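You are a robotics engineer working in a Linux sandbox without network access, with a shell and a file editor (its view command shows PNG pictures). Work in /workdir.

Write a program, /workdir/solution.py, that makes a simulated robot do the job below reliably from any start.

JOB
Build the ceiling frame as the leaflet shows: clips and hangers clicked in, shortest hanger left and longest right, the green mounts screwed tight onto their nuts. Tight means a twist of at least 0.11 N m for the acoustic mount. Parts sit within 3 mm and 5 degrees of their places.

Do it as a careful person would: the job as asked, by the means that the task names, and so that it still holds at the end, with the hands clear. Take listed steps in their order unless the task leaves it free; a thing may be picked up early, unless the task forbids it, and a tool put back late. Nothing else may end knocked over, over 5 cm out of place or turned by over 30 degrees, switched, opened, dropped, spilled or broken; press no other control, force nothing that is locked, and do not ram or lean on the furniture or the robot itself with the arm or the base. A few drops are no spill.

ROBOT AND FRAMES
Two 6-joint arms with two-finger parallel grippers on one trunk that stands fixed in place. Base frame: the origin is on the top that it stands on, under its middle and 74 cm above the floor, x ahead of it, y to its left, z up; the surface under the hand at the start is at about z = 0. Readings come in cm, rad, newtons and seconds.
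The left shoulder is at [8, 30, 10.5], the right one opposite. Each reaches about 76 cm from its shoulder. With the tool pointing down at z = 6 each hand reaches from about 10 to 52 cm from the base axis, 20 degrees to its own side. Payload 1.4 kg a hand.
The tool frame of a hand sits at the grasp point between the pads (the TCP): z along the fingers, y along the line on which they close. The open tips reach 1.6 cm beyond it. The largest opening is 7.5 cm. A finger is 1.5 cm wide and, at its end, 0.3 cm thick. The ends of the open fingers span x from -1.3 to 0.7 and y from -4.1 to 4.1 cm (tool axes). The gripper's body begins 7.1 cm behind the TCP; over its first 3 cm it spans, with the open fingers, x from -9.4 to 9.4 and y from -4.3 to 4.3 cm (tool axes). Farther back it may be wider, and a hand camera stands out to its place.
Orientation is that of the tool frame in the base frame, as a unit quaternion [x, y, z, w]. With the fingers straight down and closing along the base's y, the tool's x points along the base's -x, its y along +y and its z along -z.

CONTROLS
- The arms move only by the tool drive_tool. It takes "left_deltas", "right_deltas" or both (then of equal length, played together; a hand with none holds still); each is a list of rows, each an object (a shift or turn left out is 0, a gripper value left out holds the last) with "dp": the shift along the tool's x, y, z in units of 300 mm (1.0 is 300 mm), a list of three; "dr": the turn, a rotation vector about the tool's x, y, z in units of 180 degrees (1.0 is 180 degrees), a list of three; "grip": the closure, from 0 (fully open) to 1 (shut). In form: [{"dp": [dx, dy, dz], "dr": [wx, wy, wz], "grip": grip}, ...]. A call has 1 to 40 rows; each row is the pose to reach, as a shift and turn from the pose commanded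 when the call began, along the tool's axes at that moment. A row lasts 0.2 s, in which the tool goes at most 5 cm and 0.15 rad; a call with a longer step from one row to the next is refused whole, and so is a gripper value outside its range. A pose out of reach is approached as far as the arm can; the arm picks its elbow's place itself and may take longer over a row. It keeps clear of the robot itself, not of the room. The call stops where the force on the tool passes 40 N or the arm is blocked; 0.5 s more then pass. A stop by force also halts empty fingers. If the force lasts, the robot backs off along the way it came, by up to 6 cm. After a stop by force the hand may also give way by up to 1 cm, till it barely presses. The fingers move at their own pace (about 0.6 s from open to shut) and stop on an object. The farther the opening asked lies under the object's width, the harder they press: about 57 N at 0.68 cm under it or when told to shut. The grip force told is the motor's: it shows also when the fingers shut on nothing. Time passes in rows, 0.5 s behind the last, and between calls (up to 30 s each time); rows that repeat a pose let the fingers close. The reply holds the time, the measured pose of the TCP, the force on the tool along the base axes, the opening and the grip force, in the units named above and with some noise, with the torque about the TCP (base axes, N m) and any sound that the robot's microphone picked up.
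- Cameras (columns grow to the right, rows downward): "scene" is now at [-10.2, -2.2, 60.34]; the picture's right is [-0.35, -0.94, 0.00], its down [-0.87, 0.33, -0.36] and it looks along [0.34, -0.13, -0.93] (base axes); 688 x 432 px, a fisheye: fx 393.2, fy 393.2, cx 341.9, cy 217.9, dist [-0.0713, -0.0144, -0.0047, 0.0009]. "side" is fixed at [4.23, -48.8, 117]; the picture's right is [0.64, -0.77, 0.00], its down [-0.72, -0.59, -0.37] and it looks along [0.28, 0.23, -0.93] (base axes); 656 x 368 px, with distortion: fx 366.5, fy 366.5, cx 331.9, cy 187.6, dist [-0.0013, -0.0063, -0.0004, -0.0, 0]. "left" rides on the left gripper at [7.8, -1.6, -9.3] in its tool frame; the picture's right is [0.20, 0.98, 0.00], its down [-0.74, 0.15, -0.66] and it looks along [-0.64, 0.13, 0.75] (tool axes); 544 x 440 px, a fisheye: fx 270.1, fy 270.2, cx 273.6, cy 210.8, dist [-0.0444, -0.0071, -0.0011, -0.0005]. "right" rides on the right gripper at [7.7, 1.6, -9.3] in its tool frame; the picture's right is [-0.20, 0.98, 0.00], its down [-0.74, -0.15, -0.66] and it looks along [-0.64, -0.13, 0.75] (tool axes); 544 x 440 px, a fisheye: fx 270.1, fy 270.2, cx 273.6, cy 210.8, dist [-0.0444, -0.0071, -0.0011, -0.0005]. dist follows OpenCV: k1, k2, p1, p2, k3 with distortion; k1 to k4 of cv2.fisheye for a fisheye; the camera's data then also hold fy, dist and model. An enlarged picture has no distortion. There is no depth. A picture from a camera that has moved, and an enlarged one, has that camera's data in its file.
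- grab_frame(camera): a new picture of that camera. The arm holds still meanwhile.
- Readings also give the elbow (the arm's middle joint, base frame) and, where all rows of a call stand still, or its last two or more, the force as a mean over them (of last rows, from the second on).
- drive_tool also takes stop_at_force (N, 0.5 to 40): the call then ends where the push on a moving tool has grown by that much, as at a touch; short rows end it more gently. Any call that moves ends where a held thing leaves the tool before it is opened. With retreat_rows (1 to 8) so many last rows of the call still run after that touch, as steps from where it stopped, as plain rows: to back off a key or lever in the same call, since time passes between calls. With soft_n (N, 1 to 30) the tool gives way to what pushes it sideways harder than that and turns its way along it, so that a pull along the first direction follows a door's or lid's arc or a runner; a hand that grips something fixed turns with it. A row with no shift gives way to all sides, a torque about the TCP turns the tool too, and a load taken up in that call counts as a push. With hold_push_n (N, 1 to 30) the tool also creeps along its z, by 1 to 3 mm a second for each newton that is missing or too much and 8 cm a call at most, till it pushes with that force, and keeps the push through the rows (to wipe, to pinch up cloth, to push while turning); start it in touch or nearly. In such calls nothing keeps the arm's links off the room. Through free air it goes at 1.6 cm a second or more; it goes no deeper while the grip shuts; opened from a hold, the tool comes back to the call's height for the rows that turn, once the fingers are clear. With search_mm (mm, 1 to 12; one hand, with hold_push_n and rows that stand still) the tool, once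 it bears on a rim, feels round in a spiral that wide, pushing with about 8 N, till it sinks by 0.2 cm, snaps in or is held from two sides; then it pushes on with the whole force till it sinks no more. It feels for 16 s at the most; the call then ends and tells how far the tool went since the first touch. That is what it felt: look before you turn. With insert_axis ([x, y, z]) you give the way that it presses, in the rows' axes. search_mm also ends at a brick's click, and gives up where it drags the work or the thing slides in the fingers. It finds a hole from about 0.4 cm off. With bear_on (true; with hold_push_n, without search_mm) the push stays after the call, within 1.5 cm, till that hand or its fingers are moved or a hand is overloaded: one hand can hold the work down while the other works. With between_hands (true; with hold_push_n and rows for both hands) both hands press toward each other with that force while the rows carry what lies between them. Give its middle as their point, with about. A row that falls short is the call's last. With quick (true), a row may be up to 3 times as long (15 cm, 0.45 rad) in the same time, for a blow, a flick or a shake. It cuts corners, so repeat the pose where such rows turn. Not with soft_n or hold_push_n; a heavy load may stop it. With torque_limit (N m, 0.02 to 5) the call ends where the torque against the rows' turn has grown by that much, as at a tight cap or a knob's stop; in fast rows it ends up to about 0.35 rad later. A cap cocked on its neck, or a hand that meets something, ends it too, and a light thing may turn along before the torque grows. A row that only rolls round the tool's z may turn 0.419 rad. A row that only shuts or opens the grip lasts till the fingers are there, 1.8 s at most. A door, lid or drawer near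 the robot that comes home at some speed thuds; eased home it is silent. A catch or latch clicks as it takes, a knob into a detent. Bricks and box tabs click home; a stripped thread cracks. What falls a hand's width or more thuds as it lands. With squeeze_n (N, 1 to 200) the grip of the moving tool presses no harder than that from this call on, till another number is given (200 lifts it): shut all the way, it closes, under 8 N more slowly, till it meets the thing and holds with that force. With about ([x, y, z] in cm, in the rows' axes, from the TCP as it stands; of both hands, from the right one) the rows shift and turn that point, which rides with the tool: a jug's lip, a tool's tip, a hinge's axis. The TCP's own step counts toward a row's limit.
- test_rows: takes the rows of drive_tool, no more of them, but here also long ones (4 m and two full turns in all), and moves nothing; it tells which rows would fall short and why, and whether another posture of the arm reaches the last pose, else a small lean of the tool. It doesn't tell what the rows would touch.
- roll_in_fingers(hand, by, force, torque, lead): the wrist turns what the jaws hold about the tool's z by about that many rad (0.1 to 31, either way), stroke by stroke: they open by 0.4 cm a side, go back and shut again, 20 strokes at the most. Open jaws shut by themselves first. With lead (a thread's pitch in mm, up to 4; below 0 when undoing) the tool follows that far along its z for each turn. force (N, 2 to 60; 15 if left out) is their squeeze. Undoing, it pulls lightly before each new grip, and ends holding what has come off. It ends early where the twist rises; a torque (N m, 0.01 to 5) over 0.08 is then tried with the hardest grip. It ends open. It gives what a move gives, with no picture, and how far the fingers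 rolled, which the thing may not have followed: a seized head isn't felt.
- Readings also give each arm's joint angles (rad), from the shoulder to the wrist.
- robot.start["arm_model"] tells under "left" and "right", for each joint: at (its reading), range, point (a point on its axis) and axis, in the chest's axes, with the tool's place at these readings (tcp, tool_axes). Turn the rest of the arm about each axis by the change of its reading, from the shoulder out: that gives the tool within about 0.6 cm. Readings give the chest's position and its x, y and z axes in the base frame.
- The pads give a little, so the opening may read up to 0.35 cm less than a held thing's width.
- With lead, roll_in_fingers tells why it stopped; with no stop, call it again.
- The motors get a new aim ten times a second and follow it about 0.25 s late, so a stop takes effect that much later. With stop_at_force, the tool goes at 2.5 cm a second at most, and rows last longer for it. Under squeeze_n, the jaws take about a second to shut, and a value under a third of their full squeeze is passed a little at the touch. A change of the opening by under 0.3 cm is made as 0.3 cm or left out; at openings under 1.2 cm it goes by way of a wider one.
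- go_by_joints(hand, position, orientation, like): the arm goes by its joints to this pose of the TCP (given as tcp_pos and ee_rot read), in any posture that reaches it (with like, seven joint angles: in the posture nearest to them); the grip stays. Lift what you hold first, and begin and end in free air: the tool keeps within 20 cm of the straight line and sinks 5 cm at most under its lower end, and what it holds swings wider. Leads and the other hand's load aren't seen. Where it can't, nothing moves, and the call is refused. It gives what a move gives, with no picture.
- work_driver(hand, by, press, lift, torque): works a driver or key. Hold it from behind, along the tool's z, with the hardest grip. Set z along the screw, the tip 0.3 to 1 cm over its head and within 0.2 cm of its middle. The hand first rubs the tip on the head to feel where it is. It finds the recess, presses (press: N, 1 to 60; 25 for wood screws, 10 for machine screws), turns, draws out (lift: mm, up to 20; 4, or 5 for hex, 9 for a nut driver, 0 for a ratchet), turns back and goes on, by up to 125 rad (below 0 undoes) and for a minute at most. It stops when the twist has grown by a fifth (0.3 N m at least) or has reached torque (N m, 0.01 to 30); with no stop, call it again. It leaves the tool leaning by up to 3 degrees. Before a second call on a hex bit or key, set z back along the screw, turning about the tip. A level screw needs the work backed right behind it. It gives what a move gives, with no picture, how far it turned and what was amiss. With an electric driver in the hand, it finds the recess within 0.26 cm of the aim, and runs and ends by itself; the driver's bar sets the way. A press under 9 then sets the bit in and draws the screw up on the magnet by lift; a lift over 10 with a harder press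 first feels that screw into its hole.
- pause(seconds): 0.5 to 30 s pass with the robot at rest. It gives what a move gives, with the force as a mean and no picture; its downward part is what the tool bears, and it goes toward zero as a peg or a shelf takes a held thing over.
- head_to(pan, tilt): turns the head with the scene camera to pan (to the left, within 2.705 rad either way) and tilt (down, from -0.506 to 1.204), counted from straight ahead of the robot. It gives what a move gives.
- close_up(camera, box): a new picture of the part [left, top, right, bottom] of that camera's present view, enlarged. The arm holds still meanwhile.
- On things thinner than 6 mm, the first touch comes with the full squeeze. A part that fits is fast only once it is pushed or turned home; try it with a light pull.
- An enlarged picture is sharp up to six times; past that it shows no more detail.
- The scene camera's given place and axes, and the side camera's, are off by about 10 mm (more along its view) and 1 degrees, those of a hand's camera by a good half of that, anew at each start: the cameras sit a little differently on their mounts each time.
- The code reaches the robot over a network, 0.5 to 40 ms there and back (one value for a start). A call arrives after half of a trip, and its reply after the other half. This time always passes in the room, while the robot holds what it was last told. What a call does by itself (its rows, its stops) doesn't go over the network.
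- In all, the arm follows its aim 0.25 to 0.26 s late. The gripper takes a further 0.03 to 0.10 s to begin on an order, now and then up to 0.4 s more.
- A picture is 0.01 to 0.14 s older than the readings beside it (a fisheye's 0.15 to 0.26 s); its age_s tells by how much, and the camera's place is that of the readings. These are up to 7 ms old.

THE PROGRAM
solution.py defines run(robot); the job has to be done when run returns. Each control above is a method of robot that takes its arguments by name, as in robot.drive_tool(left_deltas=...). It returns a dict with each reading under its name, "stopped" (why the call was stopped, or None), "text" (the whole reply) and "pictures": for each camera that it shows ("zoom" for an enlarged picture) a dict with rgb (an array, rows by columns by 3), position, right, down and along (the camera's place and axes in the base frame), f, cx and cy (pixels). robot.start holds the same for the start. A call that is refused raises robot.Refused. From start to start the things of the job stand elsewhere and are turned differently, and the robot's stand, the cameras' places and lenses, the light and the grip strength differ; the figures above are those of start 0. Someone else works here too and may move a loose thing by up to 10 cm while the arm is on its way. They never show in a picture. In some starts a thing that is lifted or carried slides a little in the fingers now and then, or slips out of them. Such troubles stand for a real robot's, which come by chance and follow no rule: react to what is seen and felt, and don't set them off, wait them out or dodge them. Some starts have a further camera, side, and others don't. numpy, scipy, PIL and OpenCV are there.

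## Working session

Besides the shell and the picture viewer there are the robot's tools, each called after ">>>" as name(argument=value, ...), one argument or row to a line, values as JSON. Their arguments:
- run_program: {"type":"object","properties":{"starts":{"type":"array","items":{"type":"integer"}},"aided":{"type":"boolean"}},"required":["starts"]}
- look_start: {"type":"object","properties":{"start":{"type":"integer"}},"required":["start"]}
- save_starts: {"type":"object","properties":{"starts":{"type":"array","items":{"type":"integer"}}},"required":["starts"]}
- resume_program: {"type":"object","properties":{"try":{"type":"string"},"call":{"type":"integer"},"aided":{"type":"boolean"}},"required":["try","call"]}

Start 0 reads:
clock: 0.0
left_tcp_pos: [39.67, 29.64, 11.66]
left_ee_rot: [0.0, 1.0, -0.003, -0.007]
left_wrist_force: [-1.3, -0.8, 0.1]
left_wrist_torque: [0.01, -0.02, -0.01]
left_grip_width: 7.5
left_finger_force: 0.0
left_joint angles: [0.007, 0.44, 0.0, 1.323, 1.393, 1.566, 0.007]
left_elbow: [19.2, 29.89, 34.4]
right_tcp_pos: [39.66, -29.69, 12.19]
right_ee_rot: [0.0, 1.0, 0.002, -0.013]
right_wrist_force: [-0.3, -0.3, -0.1]
right_wrist_torque: [0.02, -0.03, 0.0]
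right_grip_width: 7.5
right_finger_force: 0.1
right_joint angles: [0.007, 0.452, 0.0, 1.286, 1.429, 1.567, 0.007]
right_elbow: [19.49, -29.9, 34.31]
chest position: [0.02, -0.01, 10.49]
chest axes: [[1.0, 0.0, 0.0], [0.0, 1.0, 0.0], [0.0, 0.0, 1.0]]
head pan, tilt: [-0.363, 1.201]
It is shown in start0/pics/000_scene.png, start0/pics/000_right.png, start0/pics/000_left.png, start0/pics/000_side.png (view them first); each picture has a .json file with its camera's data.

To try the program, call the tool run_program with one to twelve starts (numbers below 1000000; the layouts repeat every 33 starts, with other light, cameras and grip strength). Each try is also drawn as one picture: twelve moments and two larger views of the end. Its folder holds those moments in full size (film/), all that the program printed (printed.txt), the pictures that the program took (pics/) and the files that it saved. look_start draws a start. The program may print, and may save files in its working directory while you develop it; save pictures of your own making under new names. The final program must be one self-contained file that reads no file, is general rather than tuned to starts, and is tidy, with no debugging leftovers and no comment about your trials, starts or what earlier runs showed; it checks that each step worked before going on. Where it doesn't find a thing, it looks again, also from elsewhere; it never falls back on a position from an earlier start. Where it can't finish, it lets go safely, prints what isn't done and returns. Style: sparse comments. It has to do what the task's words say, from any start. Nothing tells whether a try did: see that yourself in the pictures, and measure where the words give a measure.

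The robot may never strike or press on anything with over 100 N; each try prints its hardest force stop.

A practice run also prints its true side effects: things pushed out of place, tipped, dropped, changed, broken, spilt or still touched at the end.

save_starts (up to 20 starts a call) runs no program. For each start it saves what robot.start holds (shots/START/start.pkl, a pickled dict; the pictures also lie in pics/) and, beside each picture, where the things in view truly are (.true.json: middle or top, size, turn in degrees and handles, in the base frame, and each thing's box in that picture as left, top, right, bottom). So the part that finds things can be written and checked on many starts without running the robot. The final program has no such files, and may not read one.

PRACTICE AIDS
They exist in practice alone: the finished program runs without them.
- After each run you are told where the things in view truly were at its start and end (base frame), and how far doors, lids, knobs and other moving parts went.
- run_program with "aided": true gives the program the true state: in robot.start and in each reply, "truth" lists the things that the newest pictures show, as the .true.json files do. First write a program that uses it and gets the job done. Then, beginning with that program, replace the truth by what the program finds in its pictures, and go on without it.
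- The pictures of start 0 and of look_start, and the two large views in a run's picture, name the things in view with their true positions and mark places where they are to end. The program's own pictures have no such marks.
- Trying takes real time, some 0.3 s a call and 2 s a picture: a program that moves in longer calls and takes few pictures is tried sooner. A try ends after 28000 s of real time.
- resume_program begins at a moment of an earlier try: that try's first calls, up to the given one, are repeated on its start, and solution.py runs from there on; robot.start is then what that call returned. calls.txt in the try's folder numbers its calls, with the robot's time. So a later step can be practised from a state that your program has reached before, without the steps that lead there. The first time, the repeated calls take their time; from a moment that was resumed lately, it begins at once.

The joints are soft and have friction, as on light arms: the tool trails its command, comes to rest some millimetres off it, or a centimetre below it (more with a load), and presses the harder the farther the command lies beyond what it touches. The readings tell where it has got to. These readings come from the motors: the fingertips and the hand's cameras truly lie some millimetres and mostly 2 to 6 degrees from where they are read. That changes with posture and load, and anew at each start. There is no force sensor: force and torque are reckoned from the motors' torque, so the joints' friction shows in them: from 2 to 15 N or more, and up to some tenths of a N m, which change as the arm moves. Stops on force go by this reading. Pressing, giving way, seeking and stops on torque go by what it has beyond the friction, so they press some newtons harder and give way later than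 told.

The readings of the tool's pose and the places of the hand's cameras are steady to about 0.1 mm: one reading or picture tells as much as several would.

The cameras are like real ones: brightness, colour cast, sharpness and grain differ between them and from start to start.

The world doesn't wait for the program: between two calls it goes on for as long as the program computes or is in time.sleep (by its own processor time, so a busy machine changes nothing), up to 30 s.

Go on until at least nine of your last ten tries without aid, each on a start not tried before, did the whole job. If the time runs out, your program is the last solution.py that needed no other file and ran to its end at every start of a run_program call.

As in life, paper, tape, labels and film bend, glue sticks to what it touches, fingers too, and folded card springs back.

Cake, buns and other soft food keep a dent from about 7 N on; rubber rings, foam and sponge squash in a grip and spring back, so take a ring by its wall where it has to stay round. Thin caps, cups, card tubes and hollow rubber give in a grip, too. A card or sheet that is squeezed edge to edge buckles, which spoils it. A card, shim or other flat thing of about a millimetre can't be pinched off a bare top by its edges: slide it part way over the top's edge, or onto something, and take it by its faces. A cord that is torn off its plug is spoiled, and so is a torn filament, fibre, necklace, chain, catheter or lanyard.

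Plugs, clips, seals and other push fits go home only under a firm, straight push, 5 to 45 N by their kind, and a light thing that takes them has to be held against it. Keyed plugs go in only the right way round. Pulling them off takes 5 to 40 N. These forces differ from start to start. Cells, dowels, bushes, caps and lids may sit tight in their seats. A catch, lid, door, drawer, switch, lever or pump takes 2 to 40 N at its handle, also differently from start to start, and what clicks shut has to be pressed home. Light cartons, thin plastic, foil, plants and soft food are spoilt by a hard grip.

```bash
cd /workdir; ls -laR . | head -50; cat start0/pics/*.json; nproc; free -g; python3 -V
```

```text
.:
total 16
drwxr-xr-x  4 agent agent 4096 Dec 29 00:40 .
drwxr-xr-x 22 root  root  4096 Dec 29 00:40 ..
drwxr-xr-x  2 agent agent 4096 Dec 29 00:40 pics
drwxr-xr-x  3 agent agent 4096 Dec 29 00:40 start0

./pics:
total 8
drwxr-xr-x 2 agent agent 4096 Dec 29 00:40 .
drwxr-xr-x 4 agent agent 4096 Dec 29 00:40 ..

./start0:
total 12
drwxr-xr-x 3 agent agent 4096 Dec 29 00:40 .
drwxr-xr-x 4 agent agent 4096 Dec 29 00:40 ..
drwxr-xr-x 2 agent agent 4096 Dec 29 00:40 pics

./start0/pics:
total 1504
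drwxr-xr-x 2 agent agent   4096 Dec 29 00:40 .
drwxr-xr-x 3 agent agent   4096 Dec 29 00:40 ..
-rw-r--r-- 1 agent agent    275 Jan  1  1970 000_left.json
-rw-r--r-- 1 agent agent 320740 Jan  1  1970 000_left.png
-rw-r--r-- 1 agent agent    275 Jan  1  1970 000_right.json
-rw-r--r-- 1 agent agent 356304 Jan  1  1970 000_right.png
-rw-r--r-- 1 agent agent    272 Jan  1  1970 000_scene.json
-rw-r--r-- 1 agent agent 418624 Jan  1  1970 000_scene.png
-rw-r--r-- 1 agent agent    272 Jan  1  1970 000_side.json
-rw-r--r-- 1 agent agent 409813 Jan  1  1970 000_side.png
{"position": [32.05, 28.13, 21.14], "right": [-0.2032, 0.9791, -0.0033], "down": [0.7456, 0.1569, 0.6477], "along": [0.6347, 0.1292, -0.7619], "f": 270.1, "cx": 273.6, "cy": 210.8, "fy": 270.2, "dist": [-0.0444, -0.0071, -0.0011, -0.0005], "model": "fisheye", "age_s": 0.214}{"position": [32.07, -28.09, 21.71], "right": [0.2018, 0.9794, -0.002], "down": [0.7537, -0.154, 0.6389], "along": [0.6255, -0.1305, -0.7693], "f": 270.1, "cx": 273.6, "cy": 210.8, "fy": 270.2, "dist": [-0.0444, -0.0071, -0.0011, -0.0005], "model": "fisheye", "age_s": 0.218}{"position": [-10.2, -2.2, 60.34], "right": [-0.3543, -0.9351, 0.0], "down": [-0.8716, 0.3303, -0.3624], "along": [0.3388, -0.1284, -0.932], "f": 393.2, "cx": 341.9, "cy": 217.9, "fy": 393.2, "dist": [-0.0713, -0.0144, -0.0047, 0.0009], "model": "fisheye", "age_s": 0.191}{"position": [4.23, -48.8, 117.0], "right": [0.6359, -0.7718, 0.0], "down": [-0.7182, -0.5917, -0.3662], "along": [0.2827, 0.2329, -0.9305], "f": 366.5, "cx": 331.9, "cy": 187.6, "fy": 366.5, "dist": [-0.0013, -0.0063, -0.0004, -0.0, 0], "model": "radial", "age_s": 0.086}2
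               total        used        free      shared  buff/cache   available
Mem:               3           0           3           0           0           3
Swap:              0           0           0
Python 3.13.15
```

View /workdir/start0/pics/000_scene.png

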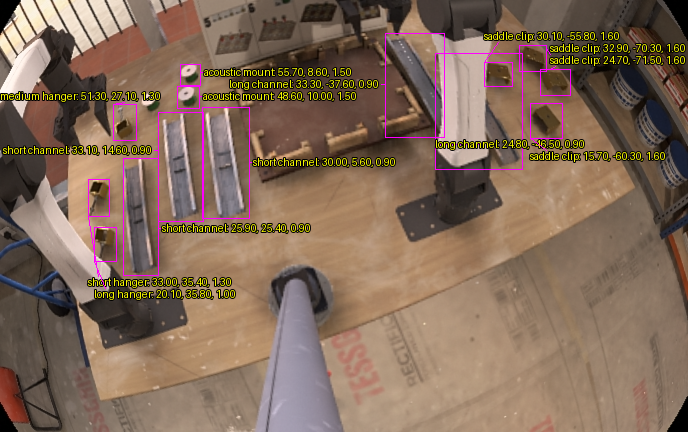

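View /workdir/start0/pics/000_right.png

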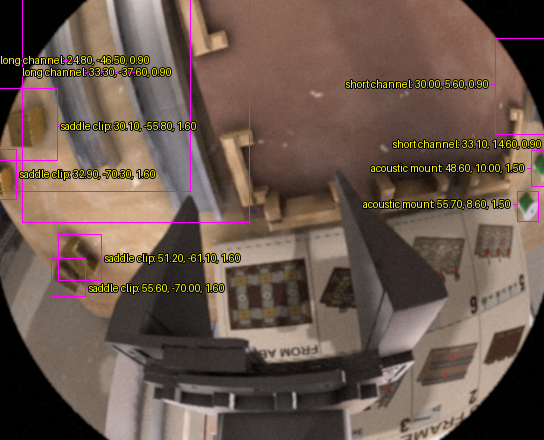

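View /workdir/start0/pics/000_left.png

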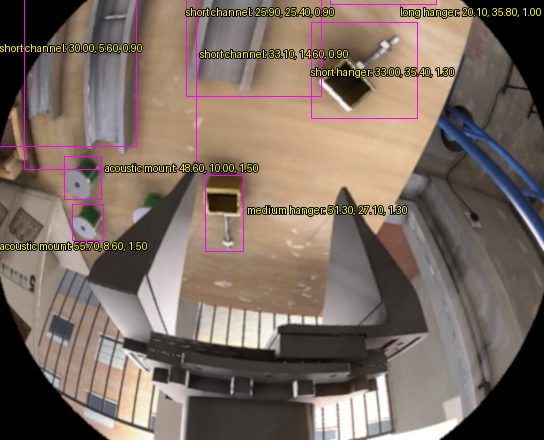

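View /workdir/start0/pics/000_side.png

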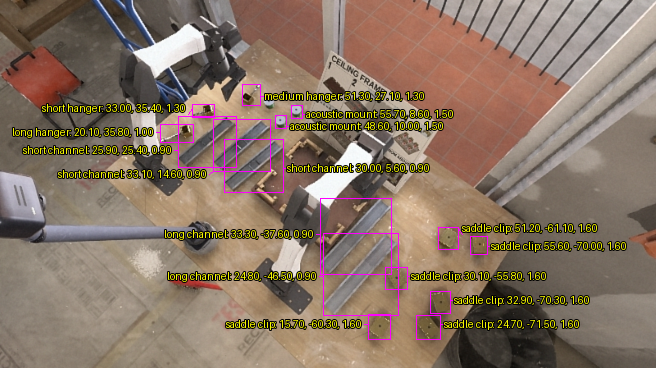

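>>> save_starts(
  starts=[0,1,2,3,4,5,6,7,8,9,10,11,12,13,14,15,16,17,18,19],
)

```text
shots/0: start.pkl, pics/000_scene.true.json, pics/000_right.true.json, pics/000_left.true.json, pics/000_side.true.json
shots/1: start.pkl, pics/000_scene.true.json, pics/000_right.true.json, pics/000_left.true.json, pics/000_side.true.json
shots/2: start.pkl, pics/000_scene.true.json, pics/000_right.true.json, pics/000_left.true.json, pics/000_side.true.json
shots/3: start.pkl, pics/000_scene.true.json, pics/000_right.true.json, pics/000_left.true.json, pics/000_side.true.json
shots/4: start.pkl, pics/000_scene.true.json, pics/000_right.true.json, pics/000_left.true.json, pics/000_side.true.json
shots/5: start.pkl, pics/000_scene.true.json, pics/000_right.true.json, pics/000_left.true.json, pics/000_side.true.json
shots/6: start.pkl, pics/000_scene.true.json, pics/000_right.true.json, pics/000_left.true.json, pics/000_side.true.json
shots/7: start.pkl, pics/000_scene.true.json, pics/000_right.true.json, pics/000_left.true.json, pics/000_side.true.json
shots/8: start.pkl, pics/000_scene.true.json, pics/000_right.true.json, pics/000_left.true.json, pics/000_side.true.json
shots/9: start.pkl, pics/000_scene.true.json, pics/000_right.true.json, pics/000_left.true.json, pics/000_side.true.json
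shots/10: start.pkl, pics/000_scene.true.json, pics/000_right.true.json, pics/000_left.true.json, pics/000_side.true.json
shots/11: start.pkl, pics/000_scene.true.json, pics/000_right.true.json, pics/000_left.true.json, pics/000_side.true.json
shots/12: start.pkl, pics/000_scene.true.json, pics/000_right.true.json, pics/000_left.true.json, pics/000_side.true.json
shots/13: start.pkl, pics/000_scene.true.json, pics/000_right.true.json, pics/000_left.true.json, pics/000_side.true.json
shots/14: start.pkl, pics/000_scene.true.json, pics/000_right.true.json, pics/000_left.true.json, pics/000_side.true.json
shots/15: start.pkl, pics/000_scene.true.json, pics/000_right.true.json, pics/000_left.true.json, pics/000_side.true.json
shots/16: start.pkl, pics/000_scene.true.json, pics/000_right.true.json, pics/000_left.true.json, pics/000_side.true.json
shots/17: start.pkl, pics/000_scene.true.json, pics/000_right.true.json, pics/000_left.true.json, pics/000_side.true.json
shots/18: start.pkl, pics/000_scene.true.json, pics/000_right.true.json, pics/000_left.true.json, pics/000_side.true.json
shots/19: start.pkl, pics/000_scene.true.json, pics/000_right.true.json, pics/000_left.true.json, pics/000_side.true.json
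```

```bash
cd /workdir; ls -R shots | head -40; cat shots/0/pics/*side*.true.json; pip list 2>/dev/null
```

```text
shots:
0
1
10
11
12
13
14
15
16
17
18
19
2
3
4
5
6
7
8
9

shots/0:
pics
start.pkl

shots/0/pics:
000_left.json
000_left.png
000_left.true.json
000_right.json
000_right.png
000_right.true.json
000_scene.json
000_scene.png
000_scene.true.json
000_side.json
000_side.png
000_side.true.json

{"time_s": 0.0, "things": [{"name": "long channel", "centre": [33.3, -37.6, 0.9], "size": [30.0, 4.7, 1.8], "yaw": 177.0, "tilt": 0, "foot_top_z": [0.0, 1.8], "box": [320, 198, 391, 274]}, {"name": "long channel", "centre": [24.8, -46.5, 0.9], "size": [30.0, 4.7, 1.8], "yaw": -3.0, "tilt": 0, "foot_top_z": [0.0, 1.8], "box": [323, 233, 398, 315]}, {"name": "short channel", "centre": [30.0, 5.6, 0.9], "size": [23.0, 4.7, 1.8], "yaw": -5.0, "tilt": 0, "foot_top_z": [0.0, 1.8], "box": [224, 139, 283, 192]}, {"name": "short channel", "centre": [33.1, 14.6, 0.9], "size": [23.0, 4.7, 1.8], "yaw": -3.0, "tilt": 0, "foot_top_z": [0.0, 1.8], "box": [213, 119, 270, 171]}, {"name": "short channel", "centre": [25.9, 25.4, 0.9], "size": [23.0, 4.7, 1.8], "yaw": -2.0, "tilt": 0, "foot_top_z": [0.0, 1.8], "box": [178, 116, 236, 167]}, {"name": "saddle clip", "centre": [15.7, -60.3, 1.6], "size": [5.4, 4.2, 3.1], "yaw": -174.0, "tilt": 0, "foot_top_z": [0.0, 3.1], "box": [368, 314, 390, 339]}, {"name": "saddle clip", "centre": [24.7, -71.5, 1.6], "size": [5.4, 4.2, 3.1], "yaw": -103.0, "tilt": 0, "foot_top_z": [0.0, 3.1], "box": [416, 315, 440, 339]}, {"name": "saddle clip", "centre": [30.1, -55.8, 1.6], "size": [5.4, 4.2, 3.1], "yaw": -113.0, "tilt": 0, "foot_top_z": [0.0, 3.1], "box": [385, 267, 407, 289]}, {"name": "saddle clip", "centre": [32.9, -70.3, 1.6], "size": [5.4, 4.2, 3.1],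 "yaw": 54.0, "tilt": 0, "foot_top_z": [0.0, 3.1], "box": [430, 291, 450, 313]}, {"name": "saddle clip", "centre": [51.2, -61.1, 1.6], "size": [5.4, 4.2, 3.1], "yaw": 5.0, "tilt": 0, "foot_top_z": [0.0, 3.1], "box": [438, 227, 458, 249]}, {"name": "saddle clip", "centre": [55.6, -70.0, 1.6], "size": [5.4, 4.2, 3.1], "yaw": -142.0, "tilt": 0, "foot_top_z": [0.0, 3.1], "box": [470, 236, 487, 254]}, {"name": "short hanger", "centre": [33.0, 35.4, 1.3], "size": [2.6, 3.4, 7.5], "yaw": 150.0, "tilt": 90, "foot_top_z": [0.0, 2.6], "box": [192, 104, 214, 117]}, {"name": "medium hanger", "centre": [51.3, 27.1, 1.3], "size": [2.6, 3.4, 9.5], "yaw": 9.0, "tilt": 90, "foot_top_z": [0.0, 2.6], "box": [242, 84, 260, 105]}, {"name": "long hanger", "centre": [20.1, 35.8, 1.0], "size": [2.6, 3.4, 11.5], "yaw": 151.0, "tilt": 96, "foot_top_z": [-0.9, 2.9], "box": [160, 124, 193, 142]}, {"name": "acoustic mount", "centre": [55.7, 8.6, 1.5], "size": [3.8, 3.8, 2.9], "yaw": -62.0, "tilt": 0, "foot_top_z": [0.0, 2.9], "box": [291, 105, 302, 118]}, {"name": "acoustic mount", "centre": [48.6, 10.0, 1.5], "size": [3.8, 3.8, 2.9], "yaw": -17.0, "tilt": 0, "foot_top_z": [0.0, 2.9], "box": [275, 115, 286, 128]}]}
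```

>>> save_starts(
  starts=[20,21,22,23,24,25,26,27,28,29,30,31,32],
)

```text
shots/20: start.pkl, pics/000_scene.true.json, pics/000_right.true.json, pics/000_left.true.json, pics/000_side.true.json
shots/21: start.pkl, pics/000_scene.true.json, pics/000_right.true.json, pics/000_left.true.json, pics/000_side.true.json
shots/22: start.pkl, pics/000_scene.true.json, pics/000_right.true.json, pics/000_left.true.json, pics/000_side.true.json
shots/23: start.pkl, pics/000_scene.true.json, pics/000_right.true.json, pics/000_left.true.json, pics/000_side.true.json
shots/24: start.pkl, pics/000_scene.true.json, pics/000_right.true.json, pics/000_left.true.json, pics/000_side.true.json
shots/25: start.pkl, pics/000_scene.true.json, pics/000_right.true.json, pics/000_left.true.json, pics/000_side.true.json
shots/26: start.pkl, pics/000_scene.true.json, pics/000_right.true.json, pics/000_left.true.json, pics/000_side.true.json
shots/27: start.pkl, pics/000_scene.true.json, pics/000_right.true.json, pics/000_left.true.json, pics/000_side.true.json
shots/28: start.pkl, pics/000_scene.true.json, pics/000_right.true.json, pics/000_left.true.json, pics/000_side.true.json
shots/29: start.pkl, pics/000_scene.true.json, pics/000_right.true.json, pics/000_left.true.json, pics/000_side.true.json
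shots/30: start.pkl, pics/000_scene.true.json, pics/000_right.true.json, pics/000_left.true.json, pics/000_side.true.json
shots/31: start.pkl, pics/000_scene.true.json, pics/000_right.true.json, pics/000_left.true.json, pics/000_side.true.json
shots/32: start.pkl, pics/000_scene.true.json, pics/000_right.true.json, pics/000_left.true.json, pics/000_side.true.json
```

```bash
cd /workdir; python3 -c "
import pickle
s=pickle.load(open('shots/0/start.pkl','rb'))
for k,v in s.items():
    if k=='pictures':
        for c,p in v.items(): print(c,{a:(b if a!='rgb' else b.shape) for a,b in p.items()})
    else: print(k,':',v)
"; python3 -c "
import numpy, scipy, cv2, PIL; print(numpy.__version__, scipy.__version__, cv2.__version__, PIL.__version__)
import importlib
for m in ['torch','matplotlib','sklearn','numba','mujoco','skimage']:
    try: importlib.import_module(m); print(m,'ok')
    except Exception as e: print(m,'no')
"; which gcc cc g++
```

```text
stopped : None
text : clock: 0.0
left_tcp_pos: [39.67, 29.64, 11.66]
left_ee_rot: [0.0, 1.0, -0.003, -0.007]
left_wrist_force: [-1.3, -0.8, 0.1]
left_wrist_torque: [0.01, -0.02, -0.01]
left_grip_width: 7.5
left_finger_force: 0.0
left_joint angles: [0.007, 0.44, 0.0, 1.323, 1.393, 1.566, 0.007]
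left_elbow: [19.2, 29.89, 34.4]
right_tcp_pos: [39.66, -29.69, 12.19]
right_ee_rot: [0.0, 1.0, 0.002, -0.013]
right_wrist_force: [-0.3, -0.3, -0.1]
right_wrist_torque: [0.02, -0.03, 0.0]
right_grip_width: 7.5
right_finger_force: 0.1
right_joint angles: [0.007, 0.452, 0.0, 1.286, 1.429, 1.567, 0.007]
right_elbow: [19.49, -29.9, 34.31]
chest position: [0.02, -0.01, 10.49]
chest axes: [[1.0, 0.0, 0.0], [0.0, 1.0, 0.0], [0.0, 0.0, 1.0]]
head pan, tilt: [-0.363, 1.201]
clock : 0.0
left_tcp_pos : [39.67, 29.64, 11.66]
left_ee_rot : [0.0, 1.0, -0.003, -0.007]
left_wrist_force : [-1.3, -0.8, 0.1]
left_wrist_torque : [0.01, -0.02, -0.01]
left_grip_width : 7.5
left_finger_force : 0.0
left_joint angles : [0.007, 0.44, 0.0, 1.323, 1.393, 1.566, 0.007]
left_elbow : [19.2, 29.89, 34.4]
right_tcp_pos : [39.66, -29.69, 12.19]
right_ee_rot : [0.0, 1.0, 0.002, -0.013]
right_wrist_force : [-0.3, -0.3, -0.1]
right_wrist_torque : [0.02, -0.03, 0.0]
right_grip_width : 7.5
right_finger_force : 0.1
right_joint angles : [0.007, 0.452, 0.0, 1.286, 1.429, 1.567, 0.007]
right_elbow : [19.49, -29.9, 34.31]
chest position : [0.02, -0.01, 10.49]
chest axes : [[1.0, 0.0, 0.0], [0.0, 1.0, 0.0], [0.0, 0.0, 1.0]]
head pan, tilt : [-0.363, 1.201]
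scene {'position': array([-10.2 ,  -2.2 ,  60.34]), 'right': array([-0.3543, -0.9351,  0.    ]), 'down': array([-0.8716,  0.3303, -0.3624]), 'along': array([ 0.3388, -0.1284, -0.932 ]), 'f': 393.2, 'cx': 341.9, 'cy': 217.9, 'fy': 393.2, 'dist': array([-0.0713, -0.0144, -0.0047,  0.0009]), 'model': 'fisheye', 'age_s': 0.191, 'rgb': (432, 688, 3)}
right {'position': array([ 32.07, -28.09,  21.71]), 'right': array([ 0.2018,  0.9794, -0.002 ]), 'down': array([ 0.7537, -0.154 ,  0.6389]), 'along': array([ 0.6255, -0.1305, -0.7693]), 'f': 270.1, 'cx': 273.6, 'cy': 210.8, 'fy': 270.2, 'dist': array([-0.0444, -0.0071, -0.0011, -0.0005]), 'model': 'fisheye', 'age_s': 0.218, 'rgb': (440, 544, 3)}
left {'position': array([32.05, 28.13, 21.14]), 'right': array([-0.2032,  0.9791, -0.0033]), 'down': array([0.7456, 0.1569, 0.6477]), 'along': array([ 0.6347,  0.1292, -0.7619]), 'f': 270.1, 'cx': 273.6, 'cy': 210.8, 'fy': 270.2, 'dist': array([-0.0444, -0.0071, -0.0011, -0.0005]), 'model': 'fisheye', 'age_s': 0.214, 'rgb': (440, 544, 3)}
side {'position': array([  4.23, -48.8 , 117.  ]), 'right': array([ 0.6359, -0.7718,  0.    ]), 'down': array([-0.7182, -0.5917, -0.3662]), 'along': array([ 0.2827,  0.2329, -0.9305]), 'f': 366.5, 'cx': 331.9, 'cy': 187.6, 'fy': 366.5, 'dist': array([-0.0013, -0.0063, -0.0004, -0.    ,  0.    ]), 'model': 'radial', 'age_s': 0.086, 'rgb': (368, 656, 3)}
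arm_model : {'left': {'at': [0.00733, 0.43895, 0.0, 1.32296, 1.3933, 1.56608, 0.00716], 'range': [[-2.58309, 3.01942], [-1.53589, 2.05949], [0.0, 0.0], [0.03491, 3.05433], [-1.53589, 1.53589], [0.03491, 3.10669], [-2.05949, 2.05949]], 'point': [[6.0, 30.0, -4.09], [8.0, 29.98, 0.0], [8.0, 29.98, 0.0], [19.22, 29.9, 23.9], [44.41, 29.72, 25.14], [48.26, 29.69, 17.68], [44.26, 29.7, 14.21]], 'axis': [[0.0, 0.0, -1.0], [0.0073, 1.0, 0.0], [0.0, 0.0, 0.0], [0.0073, 1.0, 0.0], [0.0073, 1.0, 0.0], [0.9999, -0.0073, -0.0137], [0.0137, 0.0047, 0.9999]], 'slides': [False, False, False, False, False, False, False], 'tcp': [39.69, 29.64, 1.17], 'tool_axes': [[-0.9999, 0.0001, 0.0137], [0.0001, 1.0, -0.0047], [-0.0137, -0.0047, -0.9999]]}, 'right': {'at': [0.00681, 0.45204, 0.0, 1.28596, 1.4296, 1.56713, 0.00628], 'range': [[-2.58309, 3.01942], [-1.53589, 2.05949], [0.0, 0.0], [0.03491, 3.05433], [-1.53589, 1.53589], [0.03491, 3.10669], [-2.05949, 2.05949]], 'point': [[6.0, -30.0, -4.09], [8.0, -29.98, 0.0], [8.0, -29.98, 0.0], [19.53, -29.91, 23.75], [44.69, -29.74, 25.59], [48.44, -29.71, 18.09], [44.4, -29.73, 14.66]], 'axis': [[0.0, 0.0, 1.0], [-0.0067, 1.0, 0.0], [0.0, 0.0, 0.0], [-0.0067, 1.0, 0.0], [-0.0067, 1.0, 0.0], [-0.9996, -0.0067, 0.0261], [-0.0261, 0.0034, -0.9997]], 'slides': [False, False, False, False, False, False, False], 'tcp': [39.66, -29.69, 1.68], 'tool_axes': [[-0.9997, -0.0005, 0.0261], [-0.0005, 1.0, 0.0034], [-0.0261, 0.0034, -0.9997]]}}
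2.3.5 1.16.1 4.12.0 12.3.0
torch no
matplotlib no
sklearn no
numba no
mujoco ok
skimage nowhich: no gcc in (/usr/local/sbin:/usr/local/bin:/usr/sbin:/usr/bin:/sbin:/bin)
which: no cc in (/usr/local/sbin:/usr/local/bin:/usr/sbin:/usr/bin:/sbin:/bin)
which: no g++ in (/usr/local/sbin:/usr/local/bin:/usr/sbin:/usr/bin:/sbin:/bin)
```

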